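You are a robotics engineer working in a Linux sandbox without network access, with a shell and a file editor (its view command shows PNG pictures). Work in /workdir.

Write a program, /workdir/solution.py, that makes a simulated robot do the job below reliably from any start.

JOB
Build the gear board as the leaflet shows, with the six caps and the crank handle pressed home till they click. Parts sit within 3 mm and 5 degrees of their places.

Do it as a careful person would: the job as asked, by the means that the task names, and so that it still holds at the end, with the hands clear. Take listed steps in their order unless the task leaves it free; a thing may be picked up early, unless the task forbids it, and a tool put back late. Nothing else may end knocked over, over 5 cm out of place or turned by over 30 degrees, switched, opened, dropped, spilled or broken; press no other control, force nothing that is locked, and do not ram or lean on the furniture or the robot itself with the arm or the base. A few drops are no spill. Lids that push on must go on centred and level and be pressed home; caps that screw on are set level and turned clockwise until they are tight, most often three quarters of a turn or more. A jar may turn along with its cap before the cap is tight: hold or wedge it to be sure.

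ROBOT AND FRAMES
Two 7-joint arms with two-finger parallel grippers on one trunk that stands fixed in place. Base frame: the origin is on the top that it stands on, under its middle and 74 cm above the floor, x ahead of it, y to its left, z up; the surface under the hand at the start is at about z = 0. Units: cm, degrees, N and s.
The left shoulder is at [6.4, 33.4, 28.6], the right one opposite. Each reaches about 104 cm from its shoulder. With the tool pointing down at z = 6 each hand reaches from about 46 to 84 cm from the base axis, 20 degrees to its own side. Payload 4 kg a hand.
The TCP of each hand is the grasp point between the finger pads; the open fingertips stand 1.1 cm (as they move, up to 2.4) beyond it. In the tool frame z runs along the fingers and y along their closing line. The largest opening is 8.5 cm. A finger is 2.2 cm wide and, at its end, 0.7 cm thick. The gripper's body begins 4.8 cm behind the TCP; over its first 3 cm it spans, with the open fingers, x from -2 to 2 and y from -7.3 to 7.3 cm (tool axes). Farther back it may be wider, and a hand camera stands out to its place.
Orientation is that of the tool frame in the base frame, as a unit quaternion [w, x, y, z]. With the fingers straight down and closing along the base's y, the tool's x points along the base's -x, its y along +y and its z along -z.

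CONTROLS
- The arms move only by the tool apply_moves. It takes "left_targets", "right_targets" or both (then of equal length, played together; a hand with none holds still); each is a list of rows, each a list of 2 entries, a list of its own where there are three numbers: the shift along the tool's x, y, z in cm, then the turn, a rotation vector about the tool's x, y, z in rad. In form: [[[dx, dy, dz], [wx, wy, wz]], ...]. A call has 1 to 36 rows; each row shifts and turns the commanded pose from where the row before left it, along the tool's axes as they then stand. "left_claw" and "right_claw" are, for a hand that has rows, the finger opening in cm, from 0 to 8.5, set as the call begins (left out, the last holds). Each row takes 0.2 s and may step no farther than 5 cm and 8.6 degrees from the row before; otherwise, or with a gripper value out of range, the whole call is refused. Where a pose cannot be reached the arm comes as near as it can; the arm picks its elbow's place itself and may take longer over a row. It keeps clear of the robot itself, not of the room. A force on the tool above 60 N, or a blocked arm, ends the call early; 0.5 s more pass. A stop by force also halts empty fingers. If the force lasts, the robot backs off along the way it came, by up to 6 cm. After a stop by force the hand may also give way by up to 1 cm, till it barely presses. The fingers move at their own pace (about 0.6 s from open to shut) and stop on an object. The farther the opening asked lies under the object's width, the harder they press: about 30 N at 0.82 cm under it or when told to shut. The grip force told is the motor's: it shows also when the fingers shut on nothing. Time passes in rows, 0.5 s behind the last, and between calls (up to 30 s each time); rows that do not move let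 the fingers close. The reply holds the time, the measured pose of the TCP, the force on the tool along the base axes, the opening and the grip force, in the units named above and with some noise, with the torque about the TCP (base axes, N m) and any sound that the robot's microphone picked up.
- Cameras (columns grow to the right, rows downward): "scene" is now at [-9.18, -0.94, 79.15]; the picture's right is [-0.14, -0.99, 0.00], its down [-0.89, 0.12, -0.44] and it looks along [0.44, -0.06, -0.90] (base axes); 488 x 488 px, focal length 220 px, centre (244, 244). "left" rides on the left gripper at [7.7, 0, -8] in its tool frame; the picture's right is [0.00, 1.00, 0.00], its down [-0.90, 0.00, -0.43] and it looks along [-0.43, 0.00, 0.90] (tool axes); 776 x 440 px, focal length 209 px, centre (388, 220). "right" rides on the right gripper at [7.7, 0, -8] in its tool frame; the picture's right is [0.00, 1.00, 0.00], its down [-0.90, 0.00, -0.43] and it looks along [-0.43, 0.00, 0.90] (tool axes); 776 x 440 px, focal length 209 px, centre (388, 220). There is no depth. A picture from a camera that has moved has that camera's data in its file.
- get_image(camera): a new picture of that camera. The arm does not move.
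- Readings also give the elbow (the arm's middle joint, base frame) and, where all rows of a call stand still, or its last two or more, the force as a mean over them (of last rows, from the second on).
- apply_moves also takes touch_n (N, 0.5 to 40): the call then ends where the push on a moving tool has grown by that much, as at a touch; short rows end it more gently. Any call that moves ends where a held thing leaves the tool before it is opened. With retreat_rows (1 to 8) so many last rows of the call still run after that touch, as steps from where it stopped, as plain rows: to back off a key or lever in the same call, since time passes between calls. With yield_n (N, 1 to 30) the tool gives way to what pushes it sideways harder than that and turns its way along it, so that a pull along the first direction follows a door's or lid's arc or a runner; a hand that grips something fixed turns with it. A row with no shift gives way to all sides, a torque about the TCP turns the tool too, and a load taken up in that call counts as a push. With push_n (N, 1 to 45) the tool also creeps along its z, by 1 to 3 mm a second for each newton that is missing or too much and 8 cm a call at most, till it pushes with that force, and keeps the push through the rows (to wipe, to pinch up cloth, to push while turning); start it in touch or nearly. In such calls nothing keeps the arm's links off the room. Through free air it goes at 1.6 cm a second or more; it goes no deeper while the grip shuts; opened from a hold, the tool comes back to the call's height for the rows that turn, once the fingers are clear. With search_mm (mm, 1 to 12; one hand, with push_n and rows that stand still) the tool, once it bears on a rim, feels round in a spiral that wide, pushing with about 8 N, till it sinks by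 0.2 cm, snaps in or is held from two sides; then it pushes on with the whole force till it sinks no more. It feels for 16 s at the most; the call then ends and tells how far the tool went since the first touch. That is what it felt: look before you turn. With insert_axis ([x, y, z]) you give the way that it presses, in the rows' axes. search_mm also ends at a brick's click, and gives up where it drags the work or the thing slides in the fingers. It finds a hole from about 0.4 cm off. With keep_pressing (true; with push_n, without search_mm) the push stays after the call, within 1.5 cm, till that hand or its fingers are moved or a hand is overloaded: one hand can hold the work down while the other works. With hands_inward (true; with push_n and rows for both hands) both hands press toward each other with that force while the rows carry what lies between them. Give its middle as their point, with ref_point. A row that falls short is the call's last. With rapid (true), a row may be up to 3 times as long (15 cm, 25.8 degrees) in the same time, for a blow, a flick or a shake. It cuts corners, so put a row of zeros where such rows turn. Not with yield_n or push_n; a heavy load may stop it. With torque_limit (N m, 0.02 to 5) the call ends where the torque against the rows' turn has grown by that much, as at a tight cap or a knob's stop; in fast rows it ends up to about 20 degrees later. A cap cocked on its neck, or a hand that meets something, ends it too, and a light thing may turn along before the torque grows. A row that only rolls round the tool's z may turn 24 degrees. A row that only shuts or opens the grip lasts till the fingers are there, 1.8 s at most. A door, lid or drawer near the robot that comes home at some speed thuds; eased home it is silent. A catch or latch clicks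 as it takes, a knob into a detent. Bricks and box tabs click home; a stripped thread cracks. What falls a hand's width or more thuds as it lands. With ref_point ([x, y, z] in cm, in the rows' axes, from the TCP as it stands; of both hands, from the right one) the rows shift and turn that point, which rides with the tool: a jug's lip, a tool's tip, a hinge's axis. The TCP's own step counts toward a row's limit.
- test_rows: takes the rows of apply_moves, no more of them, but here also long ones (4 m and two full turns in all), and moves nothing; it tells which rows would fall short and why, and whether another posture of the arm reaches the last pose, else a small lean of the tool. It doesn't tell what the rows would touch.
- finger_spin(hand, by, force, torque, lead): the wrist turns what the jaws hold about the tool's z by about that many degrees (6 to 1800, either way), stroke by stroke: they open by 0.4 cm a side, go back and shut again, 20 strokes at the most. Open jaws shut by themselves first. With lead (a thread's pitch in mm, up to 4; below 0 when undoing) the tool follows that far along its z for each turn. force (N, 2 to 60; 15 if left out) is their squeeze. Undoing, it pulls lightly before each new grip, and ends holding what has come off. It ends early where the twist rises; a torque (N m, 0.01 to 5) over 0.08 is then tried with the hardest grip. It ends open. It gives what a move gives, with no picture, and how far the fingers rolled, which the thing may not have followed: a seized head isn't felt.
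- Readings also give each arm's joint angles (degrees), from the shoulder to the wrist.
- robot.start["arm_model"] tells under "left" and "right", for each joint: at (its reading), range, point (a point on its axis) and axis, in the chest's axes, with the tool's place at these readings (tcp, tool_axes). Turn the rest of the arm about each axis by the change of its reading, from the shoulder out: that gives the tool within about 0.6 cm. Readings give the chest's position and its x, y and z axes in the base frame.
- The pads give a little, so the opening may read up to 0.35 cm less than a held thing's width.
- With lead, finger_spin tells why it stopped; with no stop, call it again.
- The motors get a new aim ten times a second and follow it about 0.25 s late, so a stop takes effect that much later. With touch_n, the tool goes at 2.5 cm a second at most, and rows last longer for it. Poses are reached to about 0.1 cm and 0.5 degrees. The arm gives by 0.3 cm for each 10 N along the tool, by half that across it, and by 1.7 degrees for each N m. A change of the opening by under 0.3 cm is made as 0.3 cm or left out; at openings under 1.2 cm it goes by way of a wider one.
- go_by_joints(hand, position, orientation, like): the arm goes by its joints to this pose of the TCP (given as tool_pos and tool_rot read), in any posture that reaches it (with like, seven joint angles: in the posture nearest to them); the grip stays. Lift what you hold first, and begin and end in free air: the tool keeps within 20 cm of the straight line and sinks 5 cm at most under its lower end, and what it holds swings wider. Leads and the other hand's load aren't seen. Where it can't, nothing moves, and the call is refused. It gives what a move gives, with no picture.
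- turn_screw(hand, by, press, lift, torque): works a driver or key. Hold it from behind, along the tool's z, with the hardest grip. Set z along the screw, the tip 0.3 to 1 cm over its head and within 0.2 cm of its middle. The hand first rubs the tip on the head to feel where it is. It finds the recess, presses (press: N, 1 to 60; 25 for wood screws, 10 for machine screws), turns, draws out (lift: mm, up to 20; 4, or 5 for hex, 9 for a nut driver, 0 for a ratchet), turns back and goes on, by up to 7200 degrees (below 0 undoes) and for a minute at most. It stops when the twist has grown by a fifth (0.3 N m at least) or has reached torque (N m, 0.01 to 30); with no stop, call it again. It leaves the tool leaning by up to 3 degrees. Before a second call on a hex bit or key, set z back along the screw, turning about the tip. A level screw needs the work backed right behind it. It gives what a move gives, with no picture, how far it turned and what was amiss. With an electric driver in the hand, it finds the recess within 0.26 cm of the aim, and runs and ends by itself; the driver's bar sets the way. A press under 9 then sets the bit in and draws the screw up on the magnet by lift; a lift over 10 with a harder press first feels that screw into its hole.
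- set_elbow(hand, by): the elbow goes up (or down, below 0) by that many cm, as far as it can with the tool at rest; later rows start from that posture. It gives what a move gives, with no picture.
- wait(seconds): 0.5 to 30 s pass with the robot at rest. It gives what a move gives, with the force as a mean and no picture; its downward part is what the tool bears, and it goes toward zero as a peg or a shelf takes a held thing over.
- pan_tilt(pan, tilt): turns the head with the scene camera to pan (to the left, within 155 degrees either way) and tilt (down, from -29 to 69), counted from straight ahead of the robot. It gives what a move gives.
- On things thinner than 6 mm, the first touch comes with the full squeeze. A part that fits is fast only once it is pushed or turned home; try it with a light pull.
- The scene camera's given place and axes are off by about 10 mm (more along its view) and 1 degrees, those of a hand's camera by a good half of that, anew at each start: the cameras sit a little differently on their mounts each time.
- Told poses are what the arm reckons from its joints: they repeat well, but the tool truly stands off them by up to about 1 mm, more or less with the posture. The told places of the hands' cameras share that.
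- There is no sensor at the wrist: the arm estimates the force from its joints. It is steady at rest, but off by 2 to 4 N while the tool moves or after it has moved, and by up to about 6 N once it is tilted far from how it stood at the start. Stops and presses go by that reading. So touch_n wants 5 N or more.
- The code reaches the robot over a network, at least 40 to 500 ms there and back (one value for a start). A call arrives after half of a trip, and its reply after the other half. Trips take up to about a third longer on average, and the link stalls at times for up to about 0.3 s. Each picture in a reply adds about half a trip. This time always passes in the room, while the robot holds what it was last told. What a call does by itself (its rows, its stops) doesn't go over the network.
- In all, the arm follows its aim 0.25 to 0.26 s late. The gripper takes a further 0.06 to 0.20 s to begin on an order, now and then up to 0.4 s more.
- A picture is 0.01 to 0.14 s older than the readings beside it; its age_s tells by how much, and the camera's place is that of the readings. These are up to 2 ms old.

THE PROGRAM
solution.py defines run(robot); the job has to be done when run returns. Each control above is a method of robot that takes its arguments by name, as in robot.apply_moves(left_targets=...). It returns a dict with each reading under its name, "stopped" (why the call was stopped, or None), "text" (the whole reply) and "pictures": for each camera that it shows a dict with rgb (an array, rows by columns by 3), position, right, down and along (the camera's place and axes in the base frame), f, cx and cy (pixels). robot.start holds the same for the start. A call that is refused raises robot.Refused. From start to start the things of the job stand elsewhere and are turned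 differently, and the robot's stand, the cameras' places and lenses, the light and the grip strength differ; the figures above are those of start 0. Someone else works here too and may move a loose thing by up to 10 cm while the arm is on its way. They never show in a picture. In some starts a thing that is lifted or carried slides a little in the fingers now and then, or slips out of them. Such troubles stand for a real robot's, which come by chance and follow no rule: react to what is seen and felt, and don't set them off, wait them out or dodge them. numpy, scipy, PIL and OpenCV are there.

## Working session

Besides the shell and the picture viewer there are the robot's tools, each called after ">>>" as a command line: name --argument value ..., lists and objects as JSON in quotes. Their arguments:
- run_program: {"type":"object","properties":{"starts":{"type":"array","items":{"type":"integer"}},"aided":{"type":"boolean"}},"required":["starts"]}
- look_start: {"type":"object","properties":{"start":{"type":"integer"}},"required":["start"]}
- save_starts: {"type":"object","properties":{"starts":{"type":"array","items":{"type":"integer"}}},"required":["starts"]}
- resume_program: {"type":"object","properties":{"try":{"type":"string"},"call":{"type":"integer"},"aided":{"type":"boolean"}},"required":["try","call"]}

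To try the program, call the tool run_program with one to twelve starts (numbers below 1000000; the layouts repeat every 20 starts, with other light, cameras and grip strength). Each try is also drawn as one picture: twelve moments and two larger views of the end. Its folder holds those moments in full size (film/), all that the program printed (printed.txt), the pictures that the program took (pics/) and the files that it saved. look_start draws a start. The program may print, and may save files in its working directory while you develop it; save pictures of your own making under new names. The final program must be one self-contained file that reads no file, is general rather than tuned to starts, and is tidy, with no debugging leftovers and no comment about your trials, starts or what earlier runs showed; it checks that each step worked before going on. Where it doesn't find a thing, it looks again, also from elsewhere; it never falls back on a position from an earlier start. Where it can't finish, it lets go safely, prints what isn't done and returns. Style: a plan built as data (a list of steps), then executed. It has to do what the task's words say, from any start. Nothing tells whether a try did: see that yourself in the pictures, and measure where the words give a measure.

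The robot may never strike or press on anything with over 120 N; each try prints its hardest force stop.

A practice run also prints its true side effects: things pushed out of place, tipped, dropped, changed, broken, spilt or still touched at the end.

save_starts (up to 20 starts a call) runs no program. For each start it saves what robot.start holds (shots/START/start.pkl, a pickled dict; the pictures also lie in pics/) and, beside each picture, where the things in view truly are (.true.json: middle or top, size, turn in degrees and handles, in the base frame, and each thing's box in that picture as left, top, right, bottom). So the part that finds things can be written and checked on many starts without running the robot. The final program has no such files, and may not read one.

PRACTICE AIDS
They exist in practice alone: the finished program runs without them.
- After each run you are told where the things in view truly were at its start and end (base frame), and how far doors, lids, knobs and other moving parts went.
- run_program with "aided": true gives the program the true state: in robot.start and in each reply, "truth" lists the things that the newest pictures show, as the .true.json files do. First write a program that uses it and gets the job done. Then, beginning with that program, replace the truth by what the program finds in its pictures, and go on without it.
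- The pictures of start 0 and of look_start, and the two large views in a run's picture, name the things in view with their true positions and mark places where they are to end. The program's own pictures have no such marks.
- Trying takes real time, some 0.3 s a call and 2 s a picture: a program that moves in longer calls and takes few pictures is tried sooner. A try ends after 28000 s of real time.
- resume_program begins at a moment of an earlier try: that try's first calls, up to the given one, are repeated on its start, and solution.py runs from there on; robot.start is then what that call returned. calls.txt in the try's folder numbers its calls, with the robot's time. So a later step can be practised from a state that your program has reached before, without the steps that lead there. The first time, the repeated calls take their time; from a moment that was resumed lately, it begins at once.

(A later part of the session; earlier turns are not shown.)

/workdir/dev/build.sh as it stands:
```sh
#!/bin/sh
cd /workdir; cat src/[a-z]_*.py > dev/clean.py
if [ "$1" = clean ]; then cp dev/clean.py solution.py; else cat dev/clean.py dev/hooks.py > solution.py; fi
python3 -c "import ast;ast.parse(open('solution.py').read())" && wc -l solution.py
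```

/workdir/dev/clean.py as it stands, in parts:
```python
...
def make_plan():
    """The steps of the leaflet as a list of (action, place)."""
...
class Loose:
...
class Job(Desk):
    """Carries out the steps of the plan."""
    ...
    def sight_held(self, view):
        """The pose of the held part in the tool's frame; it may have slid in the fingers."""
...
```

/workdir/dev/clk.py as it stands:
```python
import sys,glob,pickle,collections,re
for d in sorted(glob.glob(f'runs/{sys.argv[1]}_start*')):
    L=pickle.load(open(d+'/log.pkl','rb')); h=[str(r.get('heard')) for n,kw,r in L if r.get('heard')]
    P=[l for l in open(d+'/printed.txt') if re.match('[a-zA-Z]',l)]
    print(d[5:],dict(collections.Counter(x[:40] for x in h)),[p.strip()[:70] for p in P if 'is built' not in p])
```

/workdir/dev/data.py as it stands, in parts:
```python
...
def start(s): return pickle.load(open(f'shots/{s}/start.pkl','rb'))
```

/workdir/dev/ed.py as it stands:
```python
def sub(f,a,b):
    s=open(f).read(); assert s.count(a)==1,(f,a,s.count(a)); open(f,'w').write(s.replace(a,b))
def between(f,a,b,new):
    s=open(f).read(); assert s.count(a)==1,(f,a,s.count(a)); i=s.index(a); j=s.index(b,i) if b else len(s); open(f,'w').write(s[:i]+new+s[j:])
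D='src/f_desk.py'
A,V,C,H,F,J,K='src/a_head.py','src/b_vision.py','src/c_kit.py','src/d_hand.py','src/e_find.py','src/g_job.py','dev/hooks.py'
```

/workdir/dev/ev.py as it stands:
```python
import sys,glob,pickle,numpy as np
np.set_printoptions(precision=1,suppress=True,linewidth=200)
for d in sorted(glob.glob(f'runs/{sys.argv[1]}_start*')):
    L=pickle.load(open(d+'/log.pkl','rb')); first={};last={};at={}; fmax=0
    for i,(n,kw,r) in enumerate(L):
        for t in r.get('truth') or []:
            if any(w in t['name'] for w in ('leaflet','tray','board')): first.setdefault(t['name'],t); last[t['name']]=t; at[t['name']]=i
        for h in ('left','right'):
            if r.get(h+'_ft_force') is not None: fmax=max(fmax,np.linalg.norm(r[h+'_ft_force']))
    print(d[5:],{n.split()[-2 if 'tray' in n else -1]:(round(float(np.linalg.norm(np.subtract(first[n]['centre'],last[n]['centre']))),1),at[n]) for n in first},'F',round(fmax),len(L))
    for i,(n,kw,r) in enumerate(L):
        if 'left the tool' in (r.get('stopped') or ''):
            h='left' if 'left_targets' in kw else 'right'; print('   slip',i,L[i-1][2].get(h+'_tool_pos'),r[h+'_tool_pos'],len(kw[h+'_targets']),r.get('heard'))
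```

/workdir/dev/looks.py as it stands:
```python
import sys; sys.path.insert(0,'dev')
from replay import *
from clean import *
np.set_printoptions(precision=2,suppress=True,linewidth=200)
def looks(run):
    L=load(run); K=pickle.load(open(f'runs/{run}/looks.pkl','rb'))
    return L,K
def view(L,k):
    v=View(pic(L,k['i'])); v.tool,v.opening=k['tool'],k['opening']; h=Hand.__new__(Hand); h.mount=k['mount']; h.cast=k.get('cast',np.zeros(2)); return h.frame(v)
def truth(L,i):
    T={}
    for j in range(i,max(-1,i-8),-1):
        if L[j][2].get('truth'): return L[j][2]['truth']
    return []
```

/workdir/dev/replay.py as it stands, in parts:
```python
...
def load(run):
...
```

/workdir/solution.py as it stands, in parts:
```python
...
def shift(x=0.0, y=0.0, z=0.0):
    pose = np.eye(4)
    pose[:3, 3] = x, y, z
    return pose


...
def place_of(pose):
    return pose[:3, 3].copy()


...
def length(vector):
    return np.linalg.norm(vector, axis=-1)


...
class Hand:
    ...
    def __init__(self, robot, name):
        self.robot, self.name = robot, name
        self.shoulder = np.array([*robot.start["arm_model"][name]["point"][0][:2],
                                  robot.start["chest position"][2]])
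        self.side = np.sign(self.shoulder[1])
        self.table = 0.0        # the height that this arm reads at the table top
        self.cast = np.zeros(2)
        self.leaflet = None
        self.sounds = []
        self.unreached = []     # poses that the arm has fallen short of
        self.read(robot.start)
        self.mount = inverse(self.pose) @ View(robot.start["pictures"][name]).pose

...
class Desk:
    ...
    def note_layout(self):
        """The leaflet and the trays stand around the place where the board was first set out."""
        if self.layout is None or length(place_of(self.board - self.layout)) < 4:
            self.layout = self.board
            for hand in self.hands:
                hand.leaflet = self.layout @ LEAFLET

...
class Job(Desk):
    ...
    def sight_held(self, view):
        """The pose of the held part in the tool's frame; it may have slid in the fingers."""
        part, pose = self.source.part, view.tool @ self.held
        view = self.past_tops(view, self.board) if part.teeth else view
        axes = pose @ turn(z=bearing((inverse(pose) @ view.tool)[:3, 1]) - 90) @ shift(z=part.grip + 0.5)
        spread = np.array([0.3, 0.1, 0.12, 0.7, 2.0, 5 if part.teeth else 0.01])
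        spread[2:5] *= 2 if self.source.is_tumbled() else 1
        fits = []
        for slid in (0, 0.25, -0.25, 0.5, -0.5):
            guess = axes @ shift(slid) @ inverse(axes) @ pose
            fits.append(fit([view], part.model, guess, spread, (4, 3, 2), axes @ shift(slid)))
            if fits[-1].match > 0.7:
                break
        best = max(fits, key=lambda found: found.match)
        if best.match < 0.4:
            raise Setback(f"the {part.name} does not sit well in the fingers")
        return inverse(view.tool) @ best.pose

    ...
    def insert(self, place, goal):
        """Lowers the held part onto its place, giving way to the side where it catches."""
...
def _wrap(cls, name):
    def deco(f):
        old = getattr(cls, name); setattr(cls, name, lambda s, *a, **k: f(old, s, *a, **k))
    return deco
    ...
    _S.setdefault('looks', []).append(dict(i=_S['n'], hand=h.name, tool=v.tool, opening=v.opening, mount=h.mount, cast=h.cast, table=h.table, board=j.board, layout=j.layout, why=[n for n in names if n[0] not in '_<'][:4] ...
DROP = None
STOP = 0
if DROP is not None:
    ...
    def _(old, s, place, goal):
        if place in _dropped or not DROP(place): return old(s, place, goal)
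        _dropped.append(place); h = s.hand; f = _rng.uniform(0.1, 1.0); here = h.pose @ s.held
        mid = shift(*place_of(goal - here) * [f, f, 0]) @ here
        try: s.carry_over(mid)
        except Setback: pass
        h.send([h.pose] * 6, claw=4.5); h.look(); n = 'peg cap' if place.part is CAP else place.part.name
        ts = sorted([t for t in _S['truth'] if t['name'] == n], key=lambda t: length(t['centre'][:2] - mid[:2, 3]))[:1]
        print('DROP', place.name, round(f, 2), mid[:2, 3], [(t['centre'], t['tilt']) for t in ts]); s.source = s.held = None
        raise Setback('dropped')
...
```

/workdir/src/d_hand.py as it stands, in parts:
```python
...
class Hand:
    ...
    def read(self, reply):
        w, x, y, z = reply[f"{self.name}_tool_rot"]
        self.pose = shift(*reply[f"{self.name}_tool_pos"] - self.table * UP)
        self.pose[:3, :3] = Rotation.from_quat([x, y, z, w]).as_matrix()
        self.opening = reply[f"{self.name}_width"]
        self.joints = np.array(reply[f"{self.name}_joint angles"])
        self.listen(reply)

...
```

```bash
cd /workdir && python3 dev/clk.py 019; python3 dev/ev.py 019 | grep -E "slip|\([1-9]" | cut -c1-170; python3 dev/mv.py 019 | grep -v 'crank.*10\.[234]\]' | cut -c1-150; cat > dev/wk.py <<'E'
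import sys,glob,re,numpy as np
for d in sorted(glob.glob(f'runs/{sys.argv[1]}_start*')):
    T=open(d+'/printed.txt').read()
    cal=re.findall(r'calib \w+ ([\d.]+)',T); bm=[float(x) for x in re.findall(r'board m ([\d.]+)',T)]; hm=[float(x) for x in re.findall(r'\] m ([\d.]+) board',T)]
    ins=re.findall(r'insert .*',T); pr=re.findall(r'press .*',T)
    print(d[9:],'cal',cal,'board',min(bm),'held',sorted(hm)[:2],'inserts',len(ins),'examine',T.count('examine'),'surveys',T.count('survey'),'took',T.count('TOOK'),'pressmax',max(p.count(':') for p in pr),'reach',T.count('reach'),'untw',T.count('UNTW'),re.findall(r'cpu \d+',T))
E
python3 dev/wk.py '01[89]'
```

```text
019_start60 {'snap': 7} ['fit yellow gear: the fingers missed the yellow gear']
019_start61 {'snap': 7} []
019_start62 {'snap': 7} []
019_start63 {'snap': 7} []
019_start64 {'snap': 7} []
019_start65 {'snap': 7} ['fit cap of the purple gear: the cap is no longer where it was']
019_start66 {'snap': 7} []
019_start67 {'snap': 7} []
019_start68 {'snap': 7} []
019_start69 {'snap': 7} []
019_start70 {'snap': 7} ['fit blue gear: the blue gear is no longer where it was']
019_start71 {'snap': 7} []
019_start60 yellow gear calls 65-66 [36.0, 29.7, 1.7] d [-3.6 -4.9] turn -1 Fmax 6 zmin 4.3
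019_start70 blue gear calls 45-46 [33.1, 5.8, 1.7] d [-5.4  3. ] turn 5 Fmax 2 zmin 6.6
start35 cal ['0.9', '0.9'] board 0.83 held [0.19, 0.2] inserts 13 examine 0 surveys 2 took 13 pressmax 2 reach 0 untw 0 ['cpu 27']
start37 cal ['0.9', '0.9'] board 0.77 held [0.15, 0.2] inserts 13 examine 1 surveys 3 took 13 pressmax 2 reach 0 untw 0 ['cpu 28']
start38 cal ['0.9', '0.9'] board 0.82 held [0.33, 0.34] inserts 13 examine 0 surveys 3 took 13 pressmax 2 reach 0 untw 0 ['cpu 25']
start39 cal ['0.91', '0.9'] board 0.84 held [0.43, 0.73] inserts 13 examine 0 surveys 2 took 13 pressmax 2 reach 0 untw 0 ['cpu 24']
start40 cal ['0.89', '0.9'] board 0.73 held [0.16, 0.17] inserts 13 examine 0 surveys 2 took 13 pressmax 2 reach 0 untw 0 ['cpu 27']
start41 cal ['0.9', '0.89'] board 0.85 held [0.28, 0.51] inserts 13 examine 0 surveys 2 took 13 pressmax 2 reach 0 untw 0 ['cpu 23']
start42 cal ['0.91', '0.9'] board 0.82 held [0.46, 0.71] inserts 13 examine 0 surveys 2 took 13 pressmax 2 reach 0 untw 0 ['cpu 24']
start43 cal ['0.9', '0.9'] board 0.83 held [0.2, 0.26] inserts 14 examine 0 surveys 2 took 13 pressmax 2 reach 0 untw 0 ['cpu 25']
start44 cal ['0.9', '0.9'] board 0.81 held [0.4, 0.52] inserts 13 examine 1 surveys 5 took 13 pressmax 2 reach 0 untw 0 ['cpu 28']
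start45 cal ['0.9', '0.9'] board 0.8 held [0.32, 0.7] inserts 14 examine 0 surveys 2 took 13 pressmax 2 reach 0 untw 0 ['cpu 23']
start50 cal ['0.9', '0.9'] board 0.84 held [0.17, 0.17] inserts 14 examine 1 surveys 4 took 13 pressmax 2 reach 0 untw 0 ['cpu 31']
start56 cal ['0.9', '0.89'] board 0.76 held [0.22, 0.71] inserts 13 examine 1 surveys 2 took 13 pressmax 2 reach 0 untw 0 ['cpu 28']
start60 cal ['0.9', '0.9'] board 0.78 held [0.24, 0.24] inserts 14 examine 1 surveys 3 took 13 pressmax 2 reach 0 untw 0 ['cpu 32']
start61 cal ['0.9', '0.9'] board 0.86 held [0.2, 0.74] inserts 13 examine 0 surveys 2 took 13 pressmax 2 reach 0 untw 0 ['cpu 25']
start62 cal ['0.91', '0.9'] board 0.83 held [0.71, 0.73] inserts 14 examine 0 surveys 2 took 13 pressmax 2 reach 0 untw 0 ['cpu 25']
start63 cal ['0.91', '0.9'] board 0.87 held [0.24, 0.25] inserts 13 examine 0 surveys 2 took 13 pressmax 2 reach 0 untw 0 ['cpu 26']
start64 cal ['0.9', '0.9'] board 0.81 held [0.25, 0.28] inserts 13 examine 0 surveys 2 took 13 pressmax 2 reach 0 untw 0 ['cpu 25']
start65 cal ['0.9', '0.9'] board 0.75 held [0.23, 0.26] inserts 14 examine 1 surveys 3 took 13 pressmax 2 reach 0 untw 0 ['cpu 29']
start66 cal ['0.9', '0.9'] board 0.79 held [0.22, 0.24] inserts 13 examine 0 surveys 2 took 13 pressmax 2 reach 0 untw 0 ['cpu 26']
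start67 cal ['0.9', '0.89'] board 0.79 held [0.22, 0.23] inserts 13 examine 0 surveys 2 took 13 pressmax 2 reach 0 untw 0 ['cpu 25']
start68 cal ['0.9', '0.9'] board 0.82 held [0.18, 0.2] inserts 13 examine 0 surveys 2 took 13 pressmax 2 reach 0 untw 0 ['cpu 27']
start69 cal ['0.91', '0.9'] board 0.8 held [0.2, 0.21] inserts 13 examine 0 surveys 2 took 13 pressmax 2 reach 0 untw 0 ['cpu 25']
start70 cal ['0.9', '0.89'] board 0.77 held [0.23, 0.31] inserts 13 examine 2 surveys 3 took 13 pressmax 2 reach 0 untw 0 ['cpu 34']
start71 cal ['0.9', '0.9'] board 0.73 held [0.71, 0.72] inserts 13 examine 0 surveys 2 took 13 pressmax 2 reach 0 untw 0 ['cpu 26']
```

```bash
cd /workdir && for r in 018_start43 018_start45 018_start50 019_start60 019_start62 019_start65; do grep -v '^$' runs/$r/printed.txt | grep -E 'TOOK|aim|insert' | awk '/TOOK/{if(n>1)print b; b=substr($0,1,70); n=0; next} /insert/{n++} {b=b"\n"$0} END{if(n>1)print b}' | sed -E 's/board m.*err/err/; s/^\[[0-9 ]*\] +//' | cut -c1-150 | head -4; done; cat > dev/t22.py <<'E'
from looks import *
import clean,collections
S=pickle.load(open('shots/0/start.pkl','rb'))
class R: start=S
f0=clean.fit; rec=[]
def f(*a,**k): r=f0(*a,**k); rec.append(r.match); return r
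clean.fit=f; out=collections.defaultdict(list)
for run in sys.argv[1:]:
    L,K=looks(run); j=Job(R,make_plan())
    for k in K:
        if k['why'][0]!='sight_seat' or 'mesh' in k['why']: continue
        n=sum(k['filled']); j.board=k['board']; j.held=k['held']; j.source=Loose(j.places[n].part,np.eye(4))
        for p,fl in zip(j.places,k['filled']): p.pose=p.seat if fl else None
        rec.clear(); j.sight_held(view(L,k)); out[j.places[n].part.name,k['why'][1]].append((round(max(rec),2),int(np.argmax(rec))))
for k,v in out.items(): print(k,sorted(v)[:4],sum(i>0 for m,i in v),len(v))
E
python3 dev/t22.py 018_start35 018_start37 018_start40 018_start50 019_start66 019_start68 019_start70 019_start69
```

```text
TOOK yellow gear left 0.6 [31. 22. 74. 20.] -> [ 25. -11.  37
aim held [ 0.07 -0.   -0.04] rot [ 0.1 -0.1 -0.3] m 0.96 err [-0.03 -0.02  0.05] 0.2 tilt 0
insert [-0.11,-0.02,3.79] 5[-0.03,0.,,1.66] 8[-0.02,-0.01,1.66] 9[-0.03,-0.01,1.65] 10[-0.04,0.,,1.56]
aim held [ 0.09 -0.01  0.02] rot [-2.3  3.1  6.8] m 0.86 err [-0.02 -0.05  0.05] 0.3 tilt 3
TOOK cap right 0.3 [ 21. -51.  39.  15.] -> [ 26. -19.  37. 
aim held [-0.67  0.05 -0.05] rot [ 0.  -0.9  0. ] m 0.71 err [ 0.14  0.64 -0.11] 0.0 tilt 0
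insert [,0.01,-0.,,1.1,] 5[0.03,0.08,0.69] 8[0.03,0.08,0.69] 9[0.04,0.07,0.69]
aim held [ 0.62 -0.06  0.11] rot [-0.   0.9 -0. ] m 0.70 err [-0.01 -0.   -0.07] 0.0 tilt 1
TOOK cap right 0.4 [ 21. -59.  35.  25.] -> [ 25. -31.  41. 
aim held [ 0.11 -0.03 -0.05] rot [-0.1  0.8 -0. ] m 0.77 err [-0.1  -0.11  0.07] 0.0 tilt 1
insert [-0.01,-0.04,1.05] 5[-0.03,-0.01,0.66] 8[-0.05,-0.04,0.62]
aim held [-0.13  0.01 -0.11] rot [0.  0.2 0. ] m 0.71 err [ 0.02 -0.02  0.12] 0.0 tilt 1
TOOK cap right 0.1 [ 24. -47.  38.  15.] -> [ 29. -15.  35. 
aim held [ 0.01 -0.02 -0.02] rot [-0.  -1.4 -0. ] m 0.24 err [0.01 0.04 0.09] 0.0 tilt 0
insert [0.03,0.01,1.1,] 5[,0.01,-0.,,0.63] 8[,0.,,-0.,,0.63]
aim held [ 0.01  0.   -0.02] rot [-0.  -1.6 -0. ] m 0.77 err [-0.01 -0.01  0.08] 0.0 tilt 1
TOOK green gear left 0.3 [ 40. -13.  68.  15.] -> [30. 13. 65
aim held [ 0.04  0.02 -0.08] rot [-0.7 -0.3  3.6] m 0.98 err [-0.02  0.05  0.01] 0.2 tilt 0
insert [,0.01,-0.03,3.8,] 5[-0.13,-0.05,3.41] 8[-0.11,-0.11,3.36] 9[-0.05,-0.1,,3.38] 10[-0.18,-0.11,1.9,]
aim held [-0.1   0.01  0.01] rot [-0.7  4.1  1.8] m 0.96 err [-0.04  0.06  0.06] 0.5 tilt 4
TOOK cap right 0.2 [ 37. -44.  43.  15.] -> [ 26. -19.  37. 
aim held [ 0.02  0.04 -0.05] rot [-0.  -1.3 -0. ] m 0.54 err [-0.06  0.09  0.12] 0.0 tilt 0
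insert [,0.02,-0.03,1.09] 5[,0.05,-0.01,0.67] 8[,0.02,-0.01,0.65] 9[-0.04,-0.01,0.58]
aim held [ 0.02 -0.02 -0.03] rot [-0.  -0.2 -0. ] m 0.74 err [-0.05  0.01  0.06] 0.0 tilt 1
('blue gear', 'put_on') [(0.93, 0), (0.93, 0), (0.94, 0), (0.94, 0)] 0 8
('blue gear', 'turn_true') [(0.79, 0), (0.84, 0), (0.87, 0), (0.89, 0)] 0 8
('yellow gear', 'put_on') [(0.76, 0), (0.81, 0), (0.87, 0), (0.87, 0)] 0 8
('yellow gear', 'turn_true') [(0.66, 1), (0.67, 2), (0.68, 0), (0.69, 1)] 4 11
('green gear', 'put_on') [(0.87, 0), (0.88, 0), (0.9, 0), (0.93, 0)] 0 8
('green gear', 'turn_true') [(0.75, 0), (0.76, 0), (0.77, 0), (0.78, 0)] 0 10
('red gear', 'put_on') [(0.81, 0), (0.81, 0), (0.82, 0), (0.83, 0)] 0 8
('red gear', 'turn_true') [(0.61, 0), (0.69, 2), (0.71, 0), (0.72, 0)] 1 9
('purple gear', 'put_on') [(0.78, 0), (0.79, 0), (0.8, 0), (0.83, 0)] 0 8
('purple gear', 'turn_true') [(0.65, 0), (0.66, 0), (0.66, 2), (0.67, 1)] 5 9
('orange gear', 'put_on') [(0.64, 0), (0.69, 2), (0.71, 1), (0.76, 0)] 2 8
('orange gear', 'turn_true') [(0.55, 0), (0.59, 1), (0.6, 1), (0.6, 1)] 4 11
('cap', 'put_on') [(0.63, 0), (0.63, 1), (0.64, 2), (0.65, 0)] 16 49
('crank handle', 'put_on') [(0.73, 0), (0.73, 0), (0.77, 0), (0.77, 0)] 0 8
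```

```bash
cd /workdir && python3 - <<'E'
import sys; sys.path.insert(0,'dev')
from ed import *
sub(J,'''        best = max(fits, key=lambda found: found.match)
        if best.match < 0.4:''','''        best = max(fits, key=lambda found: found.match - 0.2 * length(place_of(found.pose - pose)))
        if best.match < 0.4:''')
sub(K,'DROP = None\n',"DROP = lambda place: place.name in ('blue gear', 'yellow gear')\n")
sub(K,'f = _rng.uniform(0.1, 1.0);',"f = 0.32 if 'blue' in place.name else _rng.uniform(0.9, 1.0);")
E
dev/build.sh; grep -n '^DROP\|^STOP' solution.py
```

```text
1679 solution.py
1640:DROP = lambda place: place.name in ('blue gear', 'yellow gear')
1641:STOP = 0
```

>>> run_program --starts '[35,29,72,73]' --aided true

```text
start 35: the program ran to its end; ended at 1097 s after 513 calls; force stops 0; side effects: none; picture: runs/020_start35/film.png
truly, at the start (base frame, cm): gear board middle [30.0, -9.9, 3.0], turned -90.0 degrees; blue gear middle [39.0, 19.4, 1.7], turned -78.0 degrees; yellow gear middle [37.2, 30.5, 1.7], turned -41.0 degrees; green gear middle [39.5, -34.4, 1.7], turned -16.0 degrees; red gear middle [27.5, 15.9, 1.7], turned 33.0 degrees; purple gear middle [26.6, -34.2, 1.7], turned 58.0 degrees; orange gear middle [25.6, 27.3, 1.7], turned 107.0 degrees; peg cap middle [24.3, -41.9, 1.2], turned -135.0 degrees; peg cap middle [24.3, -47.7, 1.2], turned -135.0 degrees; peg cap middle [29.9, -41.9, 1.2], turned -135.0 degrees; peg cap middle [29.9, -47.7, 1.2], turned -135.0 degrees; peg cap middle [35.5, -41.9, 1.2], turned -135.0 degrees; peg cap middle [35.5, -47.7, 1.2], turned -135.0 degrees; crank handle middle [41.0, -47.4, 3.3], turned -135.0 degrees; leaflet middle [57.0, -9.7, 13.3], turned -87.0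 degrees; grey cap tray middle [32.5, -40.4, 0.8], turned -90.0 degrees
truly, at the end (base frame, cm): gear board middle [30.0, -9.9, 3.0], turned -90.0 degrees; blue gear middle [27.8, -0.1, 3.7], turned 168.0 degrees; yellow gear middle [32.3, -4.2, 3.7], turned 139.0 degrees; green gear middle [29.9, -8.6, 3.7], turned 24.0 degrees; red gear middle [33.3, -13.1, 3.7], turned 19.0 degrees; purple gear middle [29.4, -15.6, 3.7], turned 25.0 degrees; orange gear middle [27.6, -20.4, 3.7], turned 142.0 degrees; peg cap middle [32.3, -4.2, 6.0], turned -64.0 degrees; peg cap middle [29.3, -15.7, 5.9], turned -63.0 degrees; peg cap middle [27.8, -0.1, 5.9], turned -64.0 degrees; peg cap middle [33.4, -13.1, 5.9], turned -75.0 degrees; peg cap middle [29.9, -8.7, 5.9], turned -75.0 degrees; peg cap middle [27.7, -20.5, 5.9], turned -74.0 degrees; crank handle middle [25.3, 0.4, 5.2], turned -156.0 degrees; grey cap tray middle [32.5, -40.4, 0.8], turned -90.0 degrees; grey gear tray middle [32.1, 23.1, 0.7], turned -78.0 degrees

start 29: the program ran to its end; ended at 823 s after 410 calls; force stops 0; side effects: none; picture: runs/020_start29/film.png
truly, at the start (base frame, cm): gear board middle [30.0, 11.3, 3.0], turned -90.0 degrees; blue gear middle [38.5, 36.9, 1.7], turned -90.0 degrees; yellow gear middle [39.0, 48.1, 1.7], turned -53.0 degrees; green gear middle [39.5, -13.2, 1.7], turned -16.0 degrees; red gear middle [26.5, 35.9, 1.7], turned 21.0 degrees; purple gear middle [26.6, -13.0, 1.7], turned 58.0 degrees; orange gear middle [27.0, 47.4, 1.7], turned 95.0 degrees; peg cap middle [24.3, -20.7, 1.2], turned -135.0 degrees; peg cap middle [24.3, -26.5, 1.2], turned -135.0 degrees; peg cap middle [29.9, -20.7, 1.2], turned -135.0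 degrees; peg cap middle [29.9, -26.5, 1.2], turned -135.0 degrees; peg cap middle [35.5, -20.7, 1.2], turned -135.0 degrees; peg cap middle [35.5, -26.5, 1.2], turned -135.0 degrees; crank handle middle [41.0, -26.2, 3.3], turned -135.0 degrees; leaflet middle [57.4, 11.2, 13.3], turned -90.0 degrees; grey cap tray middle [32.5, -19.2, 0.8], turned -90.0 degrees
truly, at the end (base frame, cm): gear board middle [30.0, 11.3, 3.0], turned -90.0 degrees; blue gear middle [27.8, 21.1, 3.7], turned 170.0 degrees; yellow gear middle [32.4, 17.1, 3.7], turned -38.0 degrees; green gear middle [29.9, 12.5, 3.7], turned -6.0 degrees; red gear middle [33.4, 8.1, 3.7], turned -53.0 degrees; purple gear middle [29.3, 5.6, 3.7], turned 66.0 degrees; orange gear middle [27.7, 0.8, 3.7], turned 77.0 degrees; peg cap middle [32.3, 17.0, 5.9], turned -123.0 degrees; peg cap middle [29.3, 5.5, 5.9], turned -175.0 degrees; peg cap middle [27.8, 21.1, 5.9], turned -148.0 degrees; peg cap middle [33.4, 8.1, 5.9], turned 177.0 degrees; peg cap middle [29.9, 12.5, 5.9], turned -159.0 degrees; peg cap middle [27.7, 0.7, 5.9], turned -88.0 degrees; crank handle middle [25.3, 21.5, 5.2], turned 166.0 degrees; grey gear tray middle [32.5, 41.9, 0.7], turned -90.0 degrees; grey cap tray middle [32.5, -19.2, 0.8], turned -90.0 degrees

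start 72: the program ran to its end; ended at 882 s after 465 calls; force stops 0; side effects: none; picture: runs/020_start72/film.png
truly, at the start (base frame, cm): gear board middle [30.0, 11.3, 3.0], turned -90.0 degrees; blue gear middle [37.8, 39.1, 1.7], turned -80.0 degrees; yellow gear middle [36.3, 50.2, 1.7], turned -43.0 degrees; green gear middle [39.5, -13.2, 1.7], turned -16.0 degrees; red gear middle [26.1, 36.0, 1.7], turned 31.0 degrees; purple gear middle [26.6, -13.0, 1.7], turned 58.0 degrees; orange gear middle [24.6, 47.4, 1.7], turned 105.0 degrees; peg cap middle [24.3, -20.7, 1.2], turned -135.0 degrees; peg cap middle [24.3, -26.5, 1.2], turned -135.0 degrees; peg cap middle [29.9, -20.7, 1.2], turned -135.0 degrees; peg cap middle [29.9, -26.5, 1.2], turned -135.0 degrees; peg cap middle [35.5, -20.7, 1.2], turned -135.0 degrees; peg cap middle [35.5, -26.5, 1.2], turned -135.0 degrees; crank handle middle [41.0, -26.2, 3.3], turned -135.0 degrees; leaflet middle [57.0, 11.3, 13.3], turned -90.0 degrees; grey cap tray middle [32.5, -19.2, 0.8], turned -90.0 degrees
truly, at the end (base frame, cm): gear board middle [30.0, 11.3, 3.0], turned -90.0 degrees; blue gear middle [27.8, 21.1, 3.7], turned 171.0 degrees; yellow gear middle [32.3, 17.0, 3.7], turned -174.0 degrees; green gear middle [29.9, 12.5, 3.7], turned -6.0 degrees; red gear middle [33.3, 8.1, 3.7], turned -19.0 degrees; purple gear middle [29.2, 5.6, 3.7], turned 66.0 degrees; orange gear middle [27.6, 0.7, 3.7], turned 77.0 degrees; peg cap middle [29.9, 12.5, 5.9], turned -123.0 degrees; peg cap middle [27.6, 0.7, 5.9], turned -159.0 degrees; peg cap middle [27.8, 21.1, 5.9], turned -135.0 degrees; peg cap middle [33.3, 8.1, 5.9], turned 177.0 degrees; peg cap middle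 [32.3, 17.0, 5.9], turned -159.0 degrees; peg cap middle [29.2, 5.5, 5.9], turned 93.0 degrees; crank handle middle [25.2, 21.5, 5.2], turned 130.0 degrees; grey gear tray middle [31.0, 42.9, 0.7], turned -80.0 degrees

start 73: the program ran to its end; ended at 1038 s after 507 calls; force stops 0; side effects: none; picture: runs/020_start73/film.png
truly, at the start (base frame, cm): gear board middle [26.4, -20.5, 3.0], turned -90.0 degrees; blue gear middle [34.8, 5.1, 1.7], turned -88.0 degrees; yellow gear middle [34.9, 16.3, 1.7], turned -51.0 degrees; green gear middle [36.0, -45.1, 1.7], turned -16.0 degrees; red gear middle [22.8, 3.7, 1.7], turned 23.0 degrees; purple gear middle [23.0, -44.8, 1.7], turned 58.0 degrees; orange gear middle [22.9, 15.3, 1.7], turned 97.0 degrees; peg cap middle [26.4, -52.6, 1.2], turned -135.0 degrees; peg cap middle [26.4, -58.4, 1.2], turned -135.0 degrees; peg cap middle [32.0, -52.6, 1.2], turned -135.0 degrees; peg cap middle [32.0, -58.4, 1.2], turned -135.0 degrees; crank handle middle [37.5, -58.1, 3.3], turned -135.0 degrees; leaflet middle [53.5, -20.5, 13.3], turned -90.0 degrees; grey cap tray middle [29.0, -51.1, 0.8], turned -90.0 degrees; grey gear tray middle [28.6, 9.9, 0.7], turned -88.0 degrees
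truly, at the end (base frame, cm): gear board middle [26.4, -20.5, 3.0], turned -90.0 degrees; blue gear middle [24.2, -10.7, 3.7], turned 173.0 degrees; yellow gear middle [28.7, -14.7, 3.7], turned -43.0 degrees; green gear middle [26.3, -19.2, 3.7], turned 25.0 degrees; red gear middle [29.8, -23.7, 3.7], turned 163.0 degrees; purple gear middle [25.6, -26.2, 3.7], turned 107.0 degrees; orange gear middle [24.1, -31.1, 3.7], turned 176.0 degrees; peg cap middle [26.3, -19.3, 5.9], turned -63.0 degrees; peg cap middle [24.1, -31.1, 5.9], turned -62.0 degrees; peg cap middle [24.2, -10.7, 5.9], turned -50.0 degrees; peg cap middle [29.8, -23.7, 5.9], turned -61.0 degrees; peg cap middle [28.7, -14.8, 5.9], turned -63.0 degrees; peg cap middle [25.7, -26.3, 5.9], turned -74.0 degrees; crank handle middle [21.6, -10.4, 5.2], turned -145.0 degrees; grey cap tray middle [29.0, -51.1, 0.8], turned -90.0 degrees; grey gear tray middle [28.6, 9.9, 0.7], turned -88.0 degrees
truly, parts that move: swing speed dial turns from 0 (shut) to 120 (open) degrees: 0 at the start, 0 to 0 on the way, 0 at the end
```

```bash
cd /workdir && python3 dev/clk.py 020 | cut -c1-420; sed -n '52,58p' runs/017_start35/calls.txt | cut -c1-100; python3 - <<'E'
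import sys,pickle; sys.path.insert(0,'dev')
from ed import *
S=pickle.load(open('runs/017_start35/log.pkl','rb'))[0][2]
import numpy as np
am={h:{'point':[np.array(S['arm_model'][h]['point'][0]).tolist()]} for h in ('left','right')}
sub(K,"DROP = lambda place: place.name in ('blue gear', 'yellow gear')\n","DROP = None\n")
sub(K,"f = 0.32 if 'blue' in place.name else _rng.uniform(0.9, 1.0);",'f = _rng.uniform(0.1, 1.0);')
open('dev/resume_hook.py','w').write(f'''
_run1 = run
@_wrap(Job, 'prepare')
def _(old, s):
    s.board = shift(30, -9.9); s.note_layout(); old(s)
def run(robot):
    st = dict(robot.wait(seconds=0.5)); st['arm_model'] = {am!r}; st['head pan, tilt'] = {list(map(float,S['head pan, tilt']))!r}; st['chest position'] = {list(map(float,S['chest position']))!r}
    st['pictures'] = {{h: robot.get_image(camera=h)['pictures'][h] for h in ('left', 'right')}}
    class R:
        start = st; Refused = robot.Refused
        def __getattr__(s, n): return getattr(robot, n)
    _run1(R())
''')
E
dev/build.sh; cat dev/resume_hook.py >> solution.py
```

```text
020_start29 {'snap': 7} ['DROP blue gear 0.32 [35.14 31.76] [([35.3, 34.9, 2.2], 7)]', 'fit blue gear: dropped', 'DROP yellow gear 1.0 [32.27 17.09] [([32.3, 17.1, 3.7], 0)]', 'fit yellow gear: dropped']
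020_start35 {'snap': 7} ['fit blue gear: the blue gear is no longer where it was', 'DROP blue gear 0.32 [32.28 14.9 ] [([32.1, 14.9, 2.7], 13)]', 'fit blue gear: dropped', 'DROP yellow gear 0.97 [32.46 -3.23] [([35.6, 3.5, 4.0], 126)]', 'fit yellow gear: dropped']
020_start72 {'snap': 7} ['DROP blue gear 0.32 [34.57 33.31] [([34.5, 33.7, 2.5], 10)]', 'fit blue gear: dropped', 'DROP yellow gear 0.98 [32.37 17.66] [([36.2, 23.5, 4.1], 121)]', 'fit yellow gear: dropped']
020_start73 {'snap': 7} ['DROP blue gear 0.32 [31.41  0.11] [([31.4, 0.4, 2.5], 10)]', 'fit blue gear: dropped', 'DROP yellow gear 0.92 [ 29.26 -12.22] [([36.1, -11.5, 1.6], 165)]', 'fit yellow gear: dropped']
52 118.4 s apply_moves
53 119.7 s apply_moves
54 121.9 s apply_moves
55 122.1 s get_image
56 123.7 s apply_moves
57 125.0 s apply_moves
58 129.1 s apply_moves
1679 solution.py
```

>>> resume_program --try "017_start35" --call 56 --aided true

```text
start 35: the program ran to its end; ended at 1113 s after 460 calls; force stops 0; side effects: none; picture: runs/021_start35/film.png
truly, at the start (base frame, cm): gear board middle [30.0, -9.9, 3.0], turned -90.0 degrees; blue gear middle [39.0, 19.4, 1.7], turned -78.0 degrees; yellow gear middle [37.2, 30.5, 1.7], turned -41.0 degrees; green gear middle [39.5, -34.4, 1.7], turned -16.0 degrees; red gear middle [27.5, 15.9, 1.7], turned 33.0 degrees; purple gear middle [26.6, -34.2, 1.7], turned 58.0 degrees; orange gear middle [25.6, 27.3, 1.7], turned 107.0 degrees; peg cap middle [24.3, -41.9, 1.2], turned -135.0 degrees; peg cap middle [24.3, -47.7, 1.2], turned -135.0 degrees; peg cap middle [29.9, -41.9, 1.2], turned -135.0 degrees; peg cap middle [29.9, -47.7, 1.2], turned -135.0 degrees; peg cap middle [35.5, -41.9, 1.2], turned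 -135.0 degrees; peg cap middle [35.5, -47.7, 1.2], turned -135.0 degrees; crank handle middle [41.0, -47.4, 3.3], turned -135.0 degrees; leaflet middle [57.0, -9.7, 13.3], turned -87.0 degrees; grey cap tray middle [32.5, -40.4, 0.8], turned -90.0 degrees
truly, at the end (base frame, cm): gear board middle [21.1, -8.9, 3.0], turned -76.0 degrees; blue gear middle [16.7, 0.1, 3.7], turned -177.0 degrees; yellow gear middle [22.0, -2.8, 3.7], turned -117.0 degrees; green gear middle [20.8, -7.7, 3.7], turned 38.0 degrees; red gear middle [25.2, -11.2, 3.7], turned -3.0 degrees; purple gear middle [21.9, -14.6, 3.7], turned 41.0 degrees; orange gear middle [21.4, -19.7, 3.7], turned 154.0 degrees; peg cap middle [16.6, 0.1, 5.9], turned 179.0 degrees; peg cap middle [25.2, -11.2, 5.9], turned -49.0 degrees; peg cap middle [22.0, -2.8, 5.9], turned 153.0 degrees; peg cap middle [21.8, -14.7, 5.9], turned -62.0 degrees; peg cap middle [20.8, -7.7, 5.9], turned -61.0 degrees; peg cap middle [21.4, -19.7, 5.9], turned -73.0 degrees; grey cap tray middle [32.5, -40.4, 0.8], turned -90.0 degrees; grey gear tray middle [32.1, 23.1, 0.7], turned -78.0 degrees
```

```bash
cd /workdir && python3 dev/clk.py 021; tail -20 runs/021_start35/printed.txt; ls runs | tail -5; cat dev/build.sh
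```

```text
021_start35 {'snap': 7} []




















020_start29
020_start35
020_start72
020_start73
021_start35
#!/bin/sh
cd /workdir; cat src/[a-z]_*.py > dev/clean.py
if [ "$1" = clean ]; then cp dev/clean.py solution.py; else cat dev/clean.py dev/hooks.py > solution.py; fi
python3 -c "import ast;ast.parse(open('solution.py').read())" && wc -l solution.py
```

View /workdir/runs/021_start35/film.png

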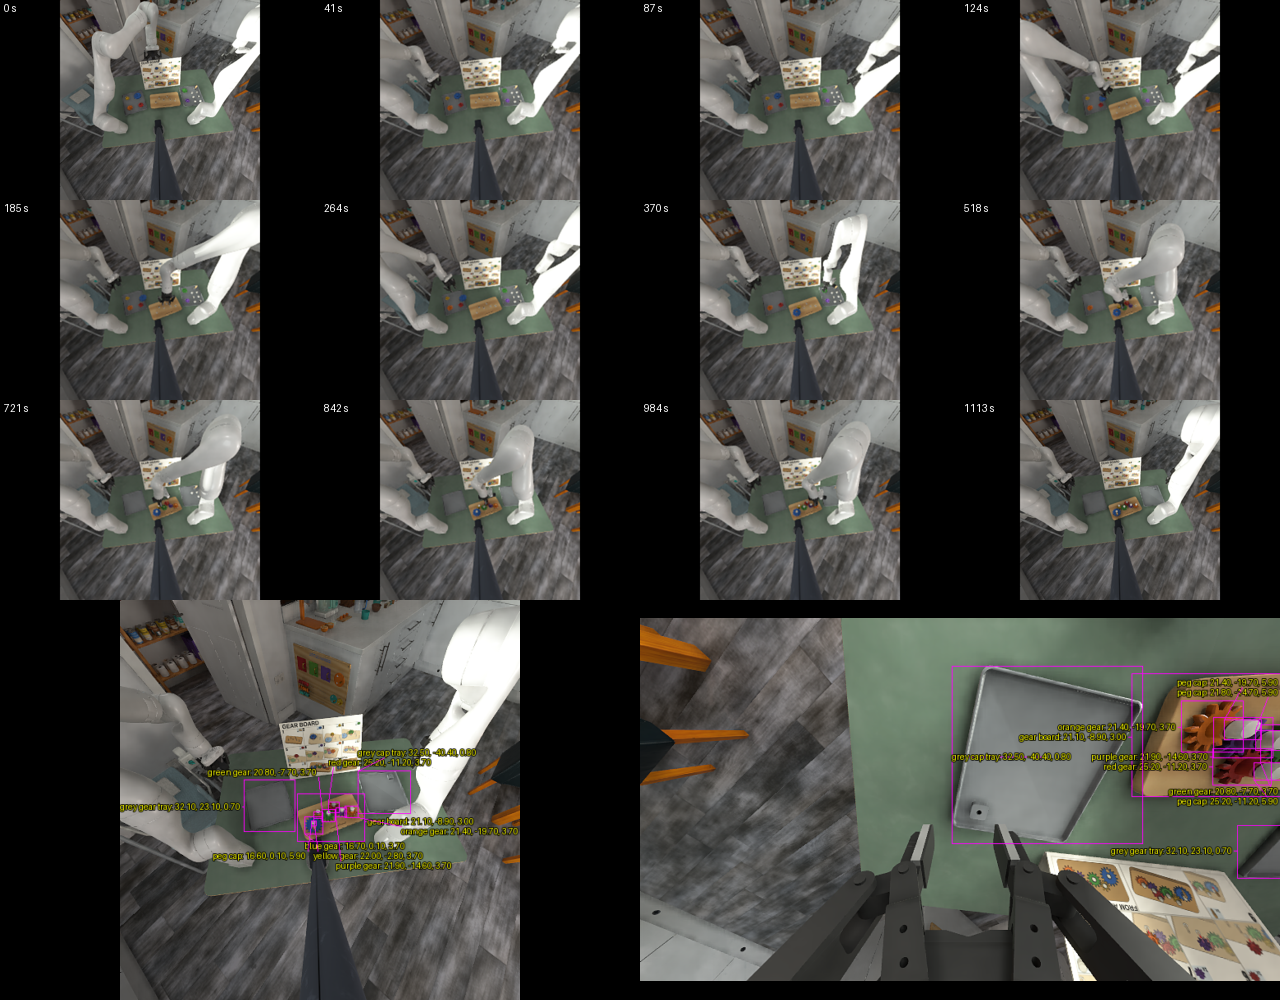

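```bash
cd /workdir && grep -v '^\s*$' runs/021_start35/printed.txt | tail -25 | cut -c1-200; ls runs/021_start35/film; ls runs/021_start35/pics | tail -6
```

```text
[391 984]    ! ['heard: snap']
[393 987]   press right 16:6.93/2 True
[400 1002] TOOK crank handle right 1.1 [ 41. -47.  46.  20.] -> [ 14.  -0. 288.  20.] 1.76 err [-0.04 -0.03 -0.05] 0.0 tilt 0
[405 1022]   aim held [ 0.03 -0.02 -0.04] rot [ 0.1 -0.   0. ] m 0.71 board m 0.88 n 73 d [-0.    0.09] z 2.31 err [-0.12  0.01 -0.  ] 0.0 tilt 0
[411 1032]    ! ['heard: snap']
[411 1032]   insert [0.05,0.02,1.22] 5[0.06,0.02,0.9,] 8[-0.02,0.03,0.84] 9[-0.05,0.02,0.15]
[415 1037]   placed crank handle [0.11 0.01 0.21] 0.0 err [ 0.01 -0.08  0.15] 0.0 tilt 0 True
[418 1041]   placed blue gear [ 0.03 -0.01 -0.02] -0.7 err [-0.07  0.   -0.03] 0.2 tilt 0 False
[420 1044]   placed yellow gear [ 0.04 -0.    0.44] 0.5 err [0.04 0.02 0.43] 1.0 tilt 0 False
[422 1046]   placed green gear [ 0.01  0.04 -0.  ] 3.0 err [ 0.07  0.01 -0.01] -0.1 tilt 0 False
[428 1067]   aim held [-0.05  0.01  0.01] rot [ 0.  -0.1  0.3] m 0.84 board m 0.98 n 178 d [-0.02  0.02] z -0.05 err [-0.06 -0.02 -0.06] -0.5 tilt 0
[430 1068]   aim held [-0.02  0.    0.01] rot [ 0.1  0.5 -0.2] m 0.81 board m 0.97 n 176 d [0.02 0.01] z -0.05 err [-0.07  0.02 -0.07] 0.4 tilt 0
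[434 1074]   placed green gear [-0.02  0.05  0.02] 0.9 err [-0.07 -0.    0.01] 0.8 tilt 0 False
[436 1077]   placed red gear [-0.02 -0.01 -0.  ] -0.0 err [-0.06 -0.01 -0.01] -0.5 tilt 0 False
[438 1079]   placed purple gear [ 0.01 -0.    0.07] 0.2 err [-0.13 -0.1   0.06] -0.2 tilt 0 False
[440 1082]   placed orange gear [0.03 0.08 0.15] -1.4 err [-0.03  0.03  0.14] 0.5 tilt 0 False
[442 1086]   placed cap of the blue gear [0.01 0.05 0.22] 0.0 err [-0.    0.03  0.22] 0.0 tilt 0 True
[444 1088]   placed cap of the yellow gear [0.02 0.04 0.16] 0.0 err [-0.01  0.    0.16] 0.0 tilt 0 True
[446 1090]   placed cap of the green gear [0.02 0.04 0.18] 0.0 err [-0.04  0.02  0.18] 0.0 tilt 0 True
[448 1093]   placed cap of the red gear [0.03 0.06 0.33] 0.0 err [-0.04  0.07  0.33] 0.0 tilt 0 True
[450 1095]   placed cap of the purple gear [0.02 0.05 0.23] 0.0 err [-0.04  0.06  0.23] 0.0 tilt 0 True
[452 1097]   placed cap of the orange gear [0.03 0.04 0.23] 0.0 err [ 0.03 -0.02  0.23] 0.0 tilt 0 True
[454 1101]   placed crank handle [0.09 0.07 0.24] 0.0 err [-0.02 -0.03  0.18] 0.0 tilt 0 True
The gear board is built.
[457 1113] cpu 42
00_0s.png
01_41s.png
02_87s.png
03_124s.png
04_185s.png
05_264s.png
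06_370s.png
07_518s.png
08_721s.png
09_842s.png
10_984s.png
11_1113s.png
565_right.json
565_right.png
567_right.json
567_right.png
569_right.json
569_right.png
```

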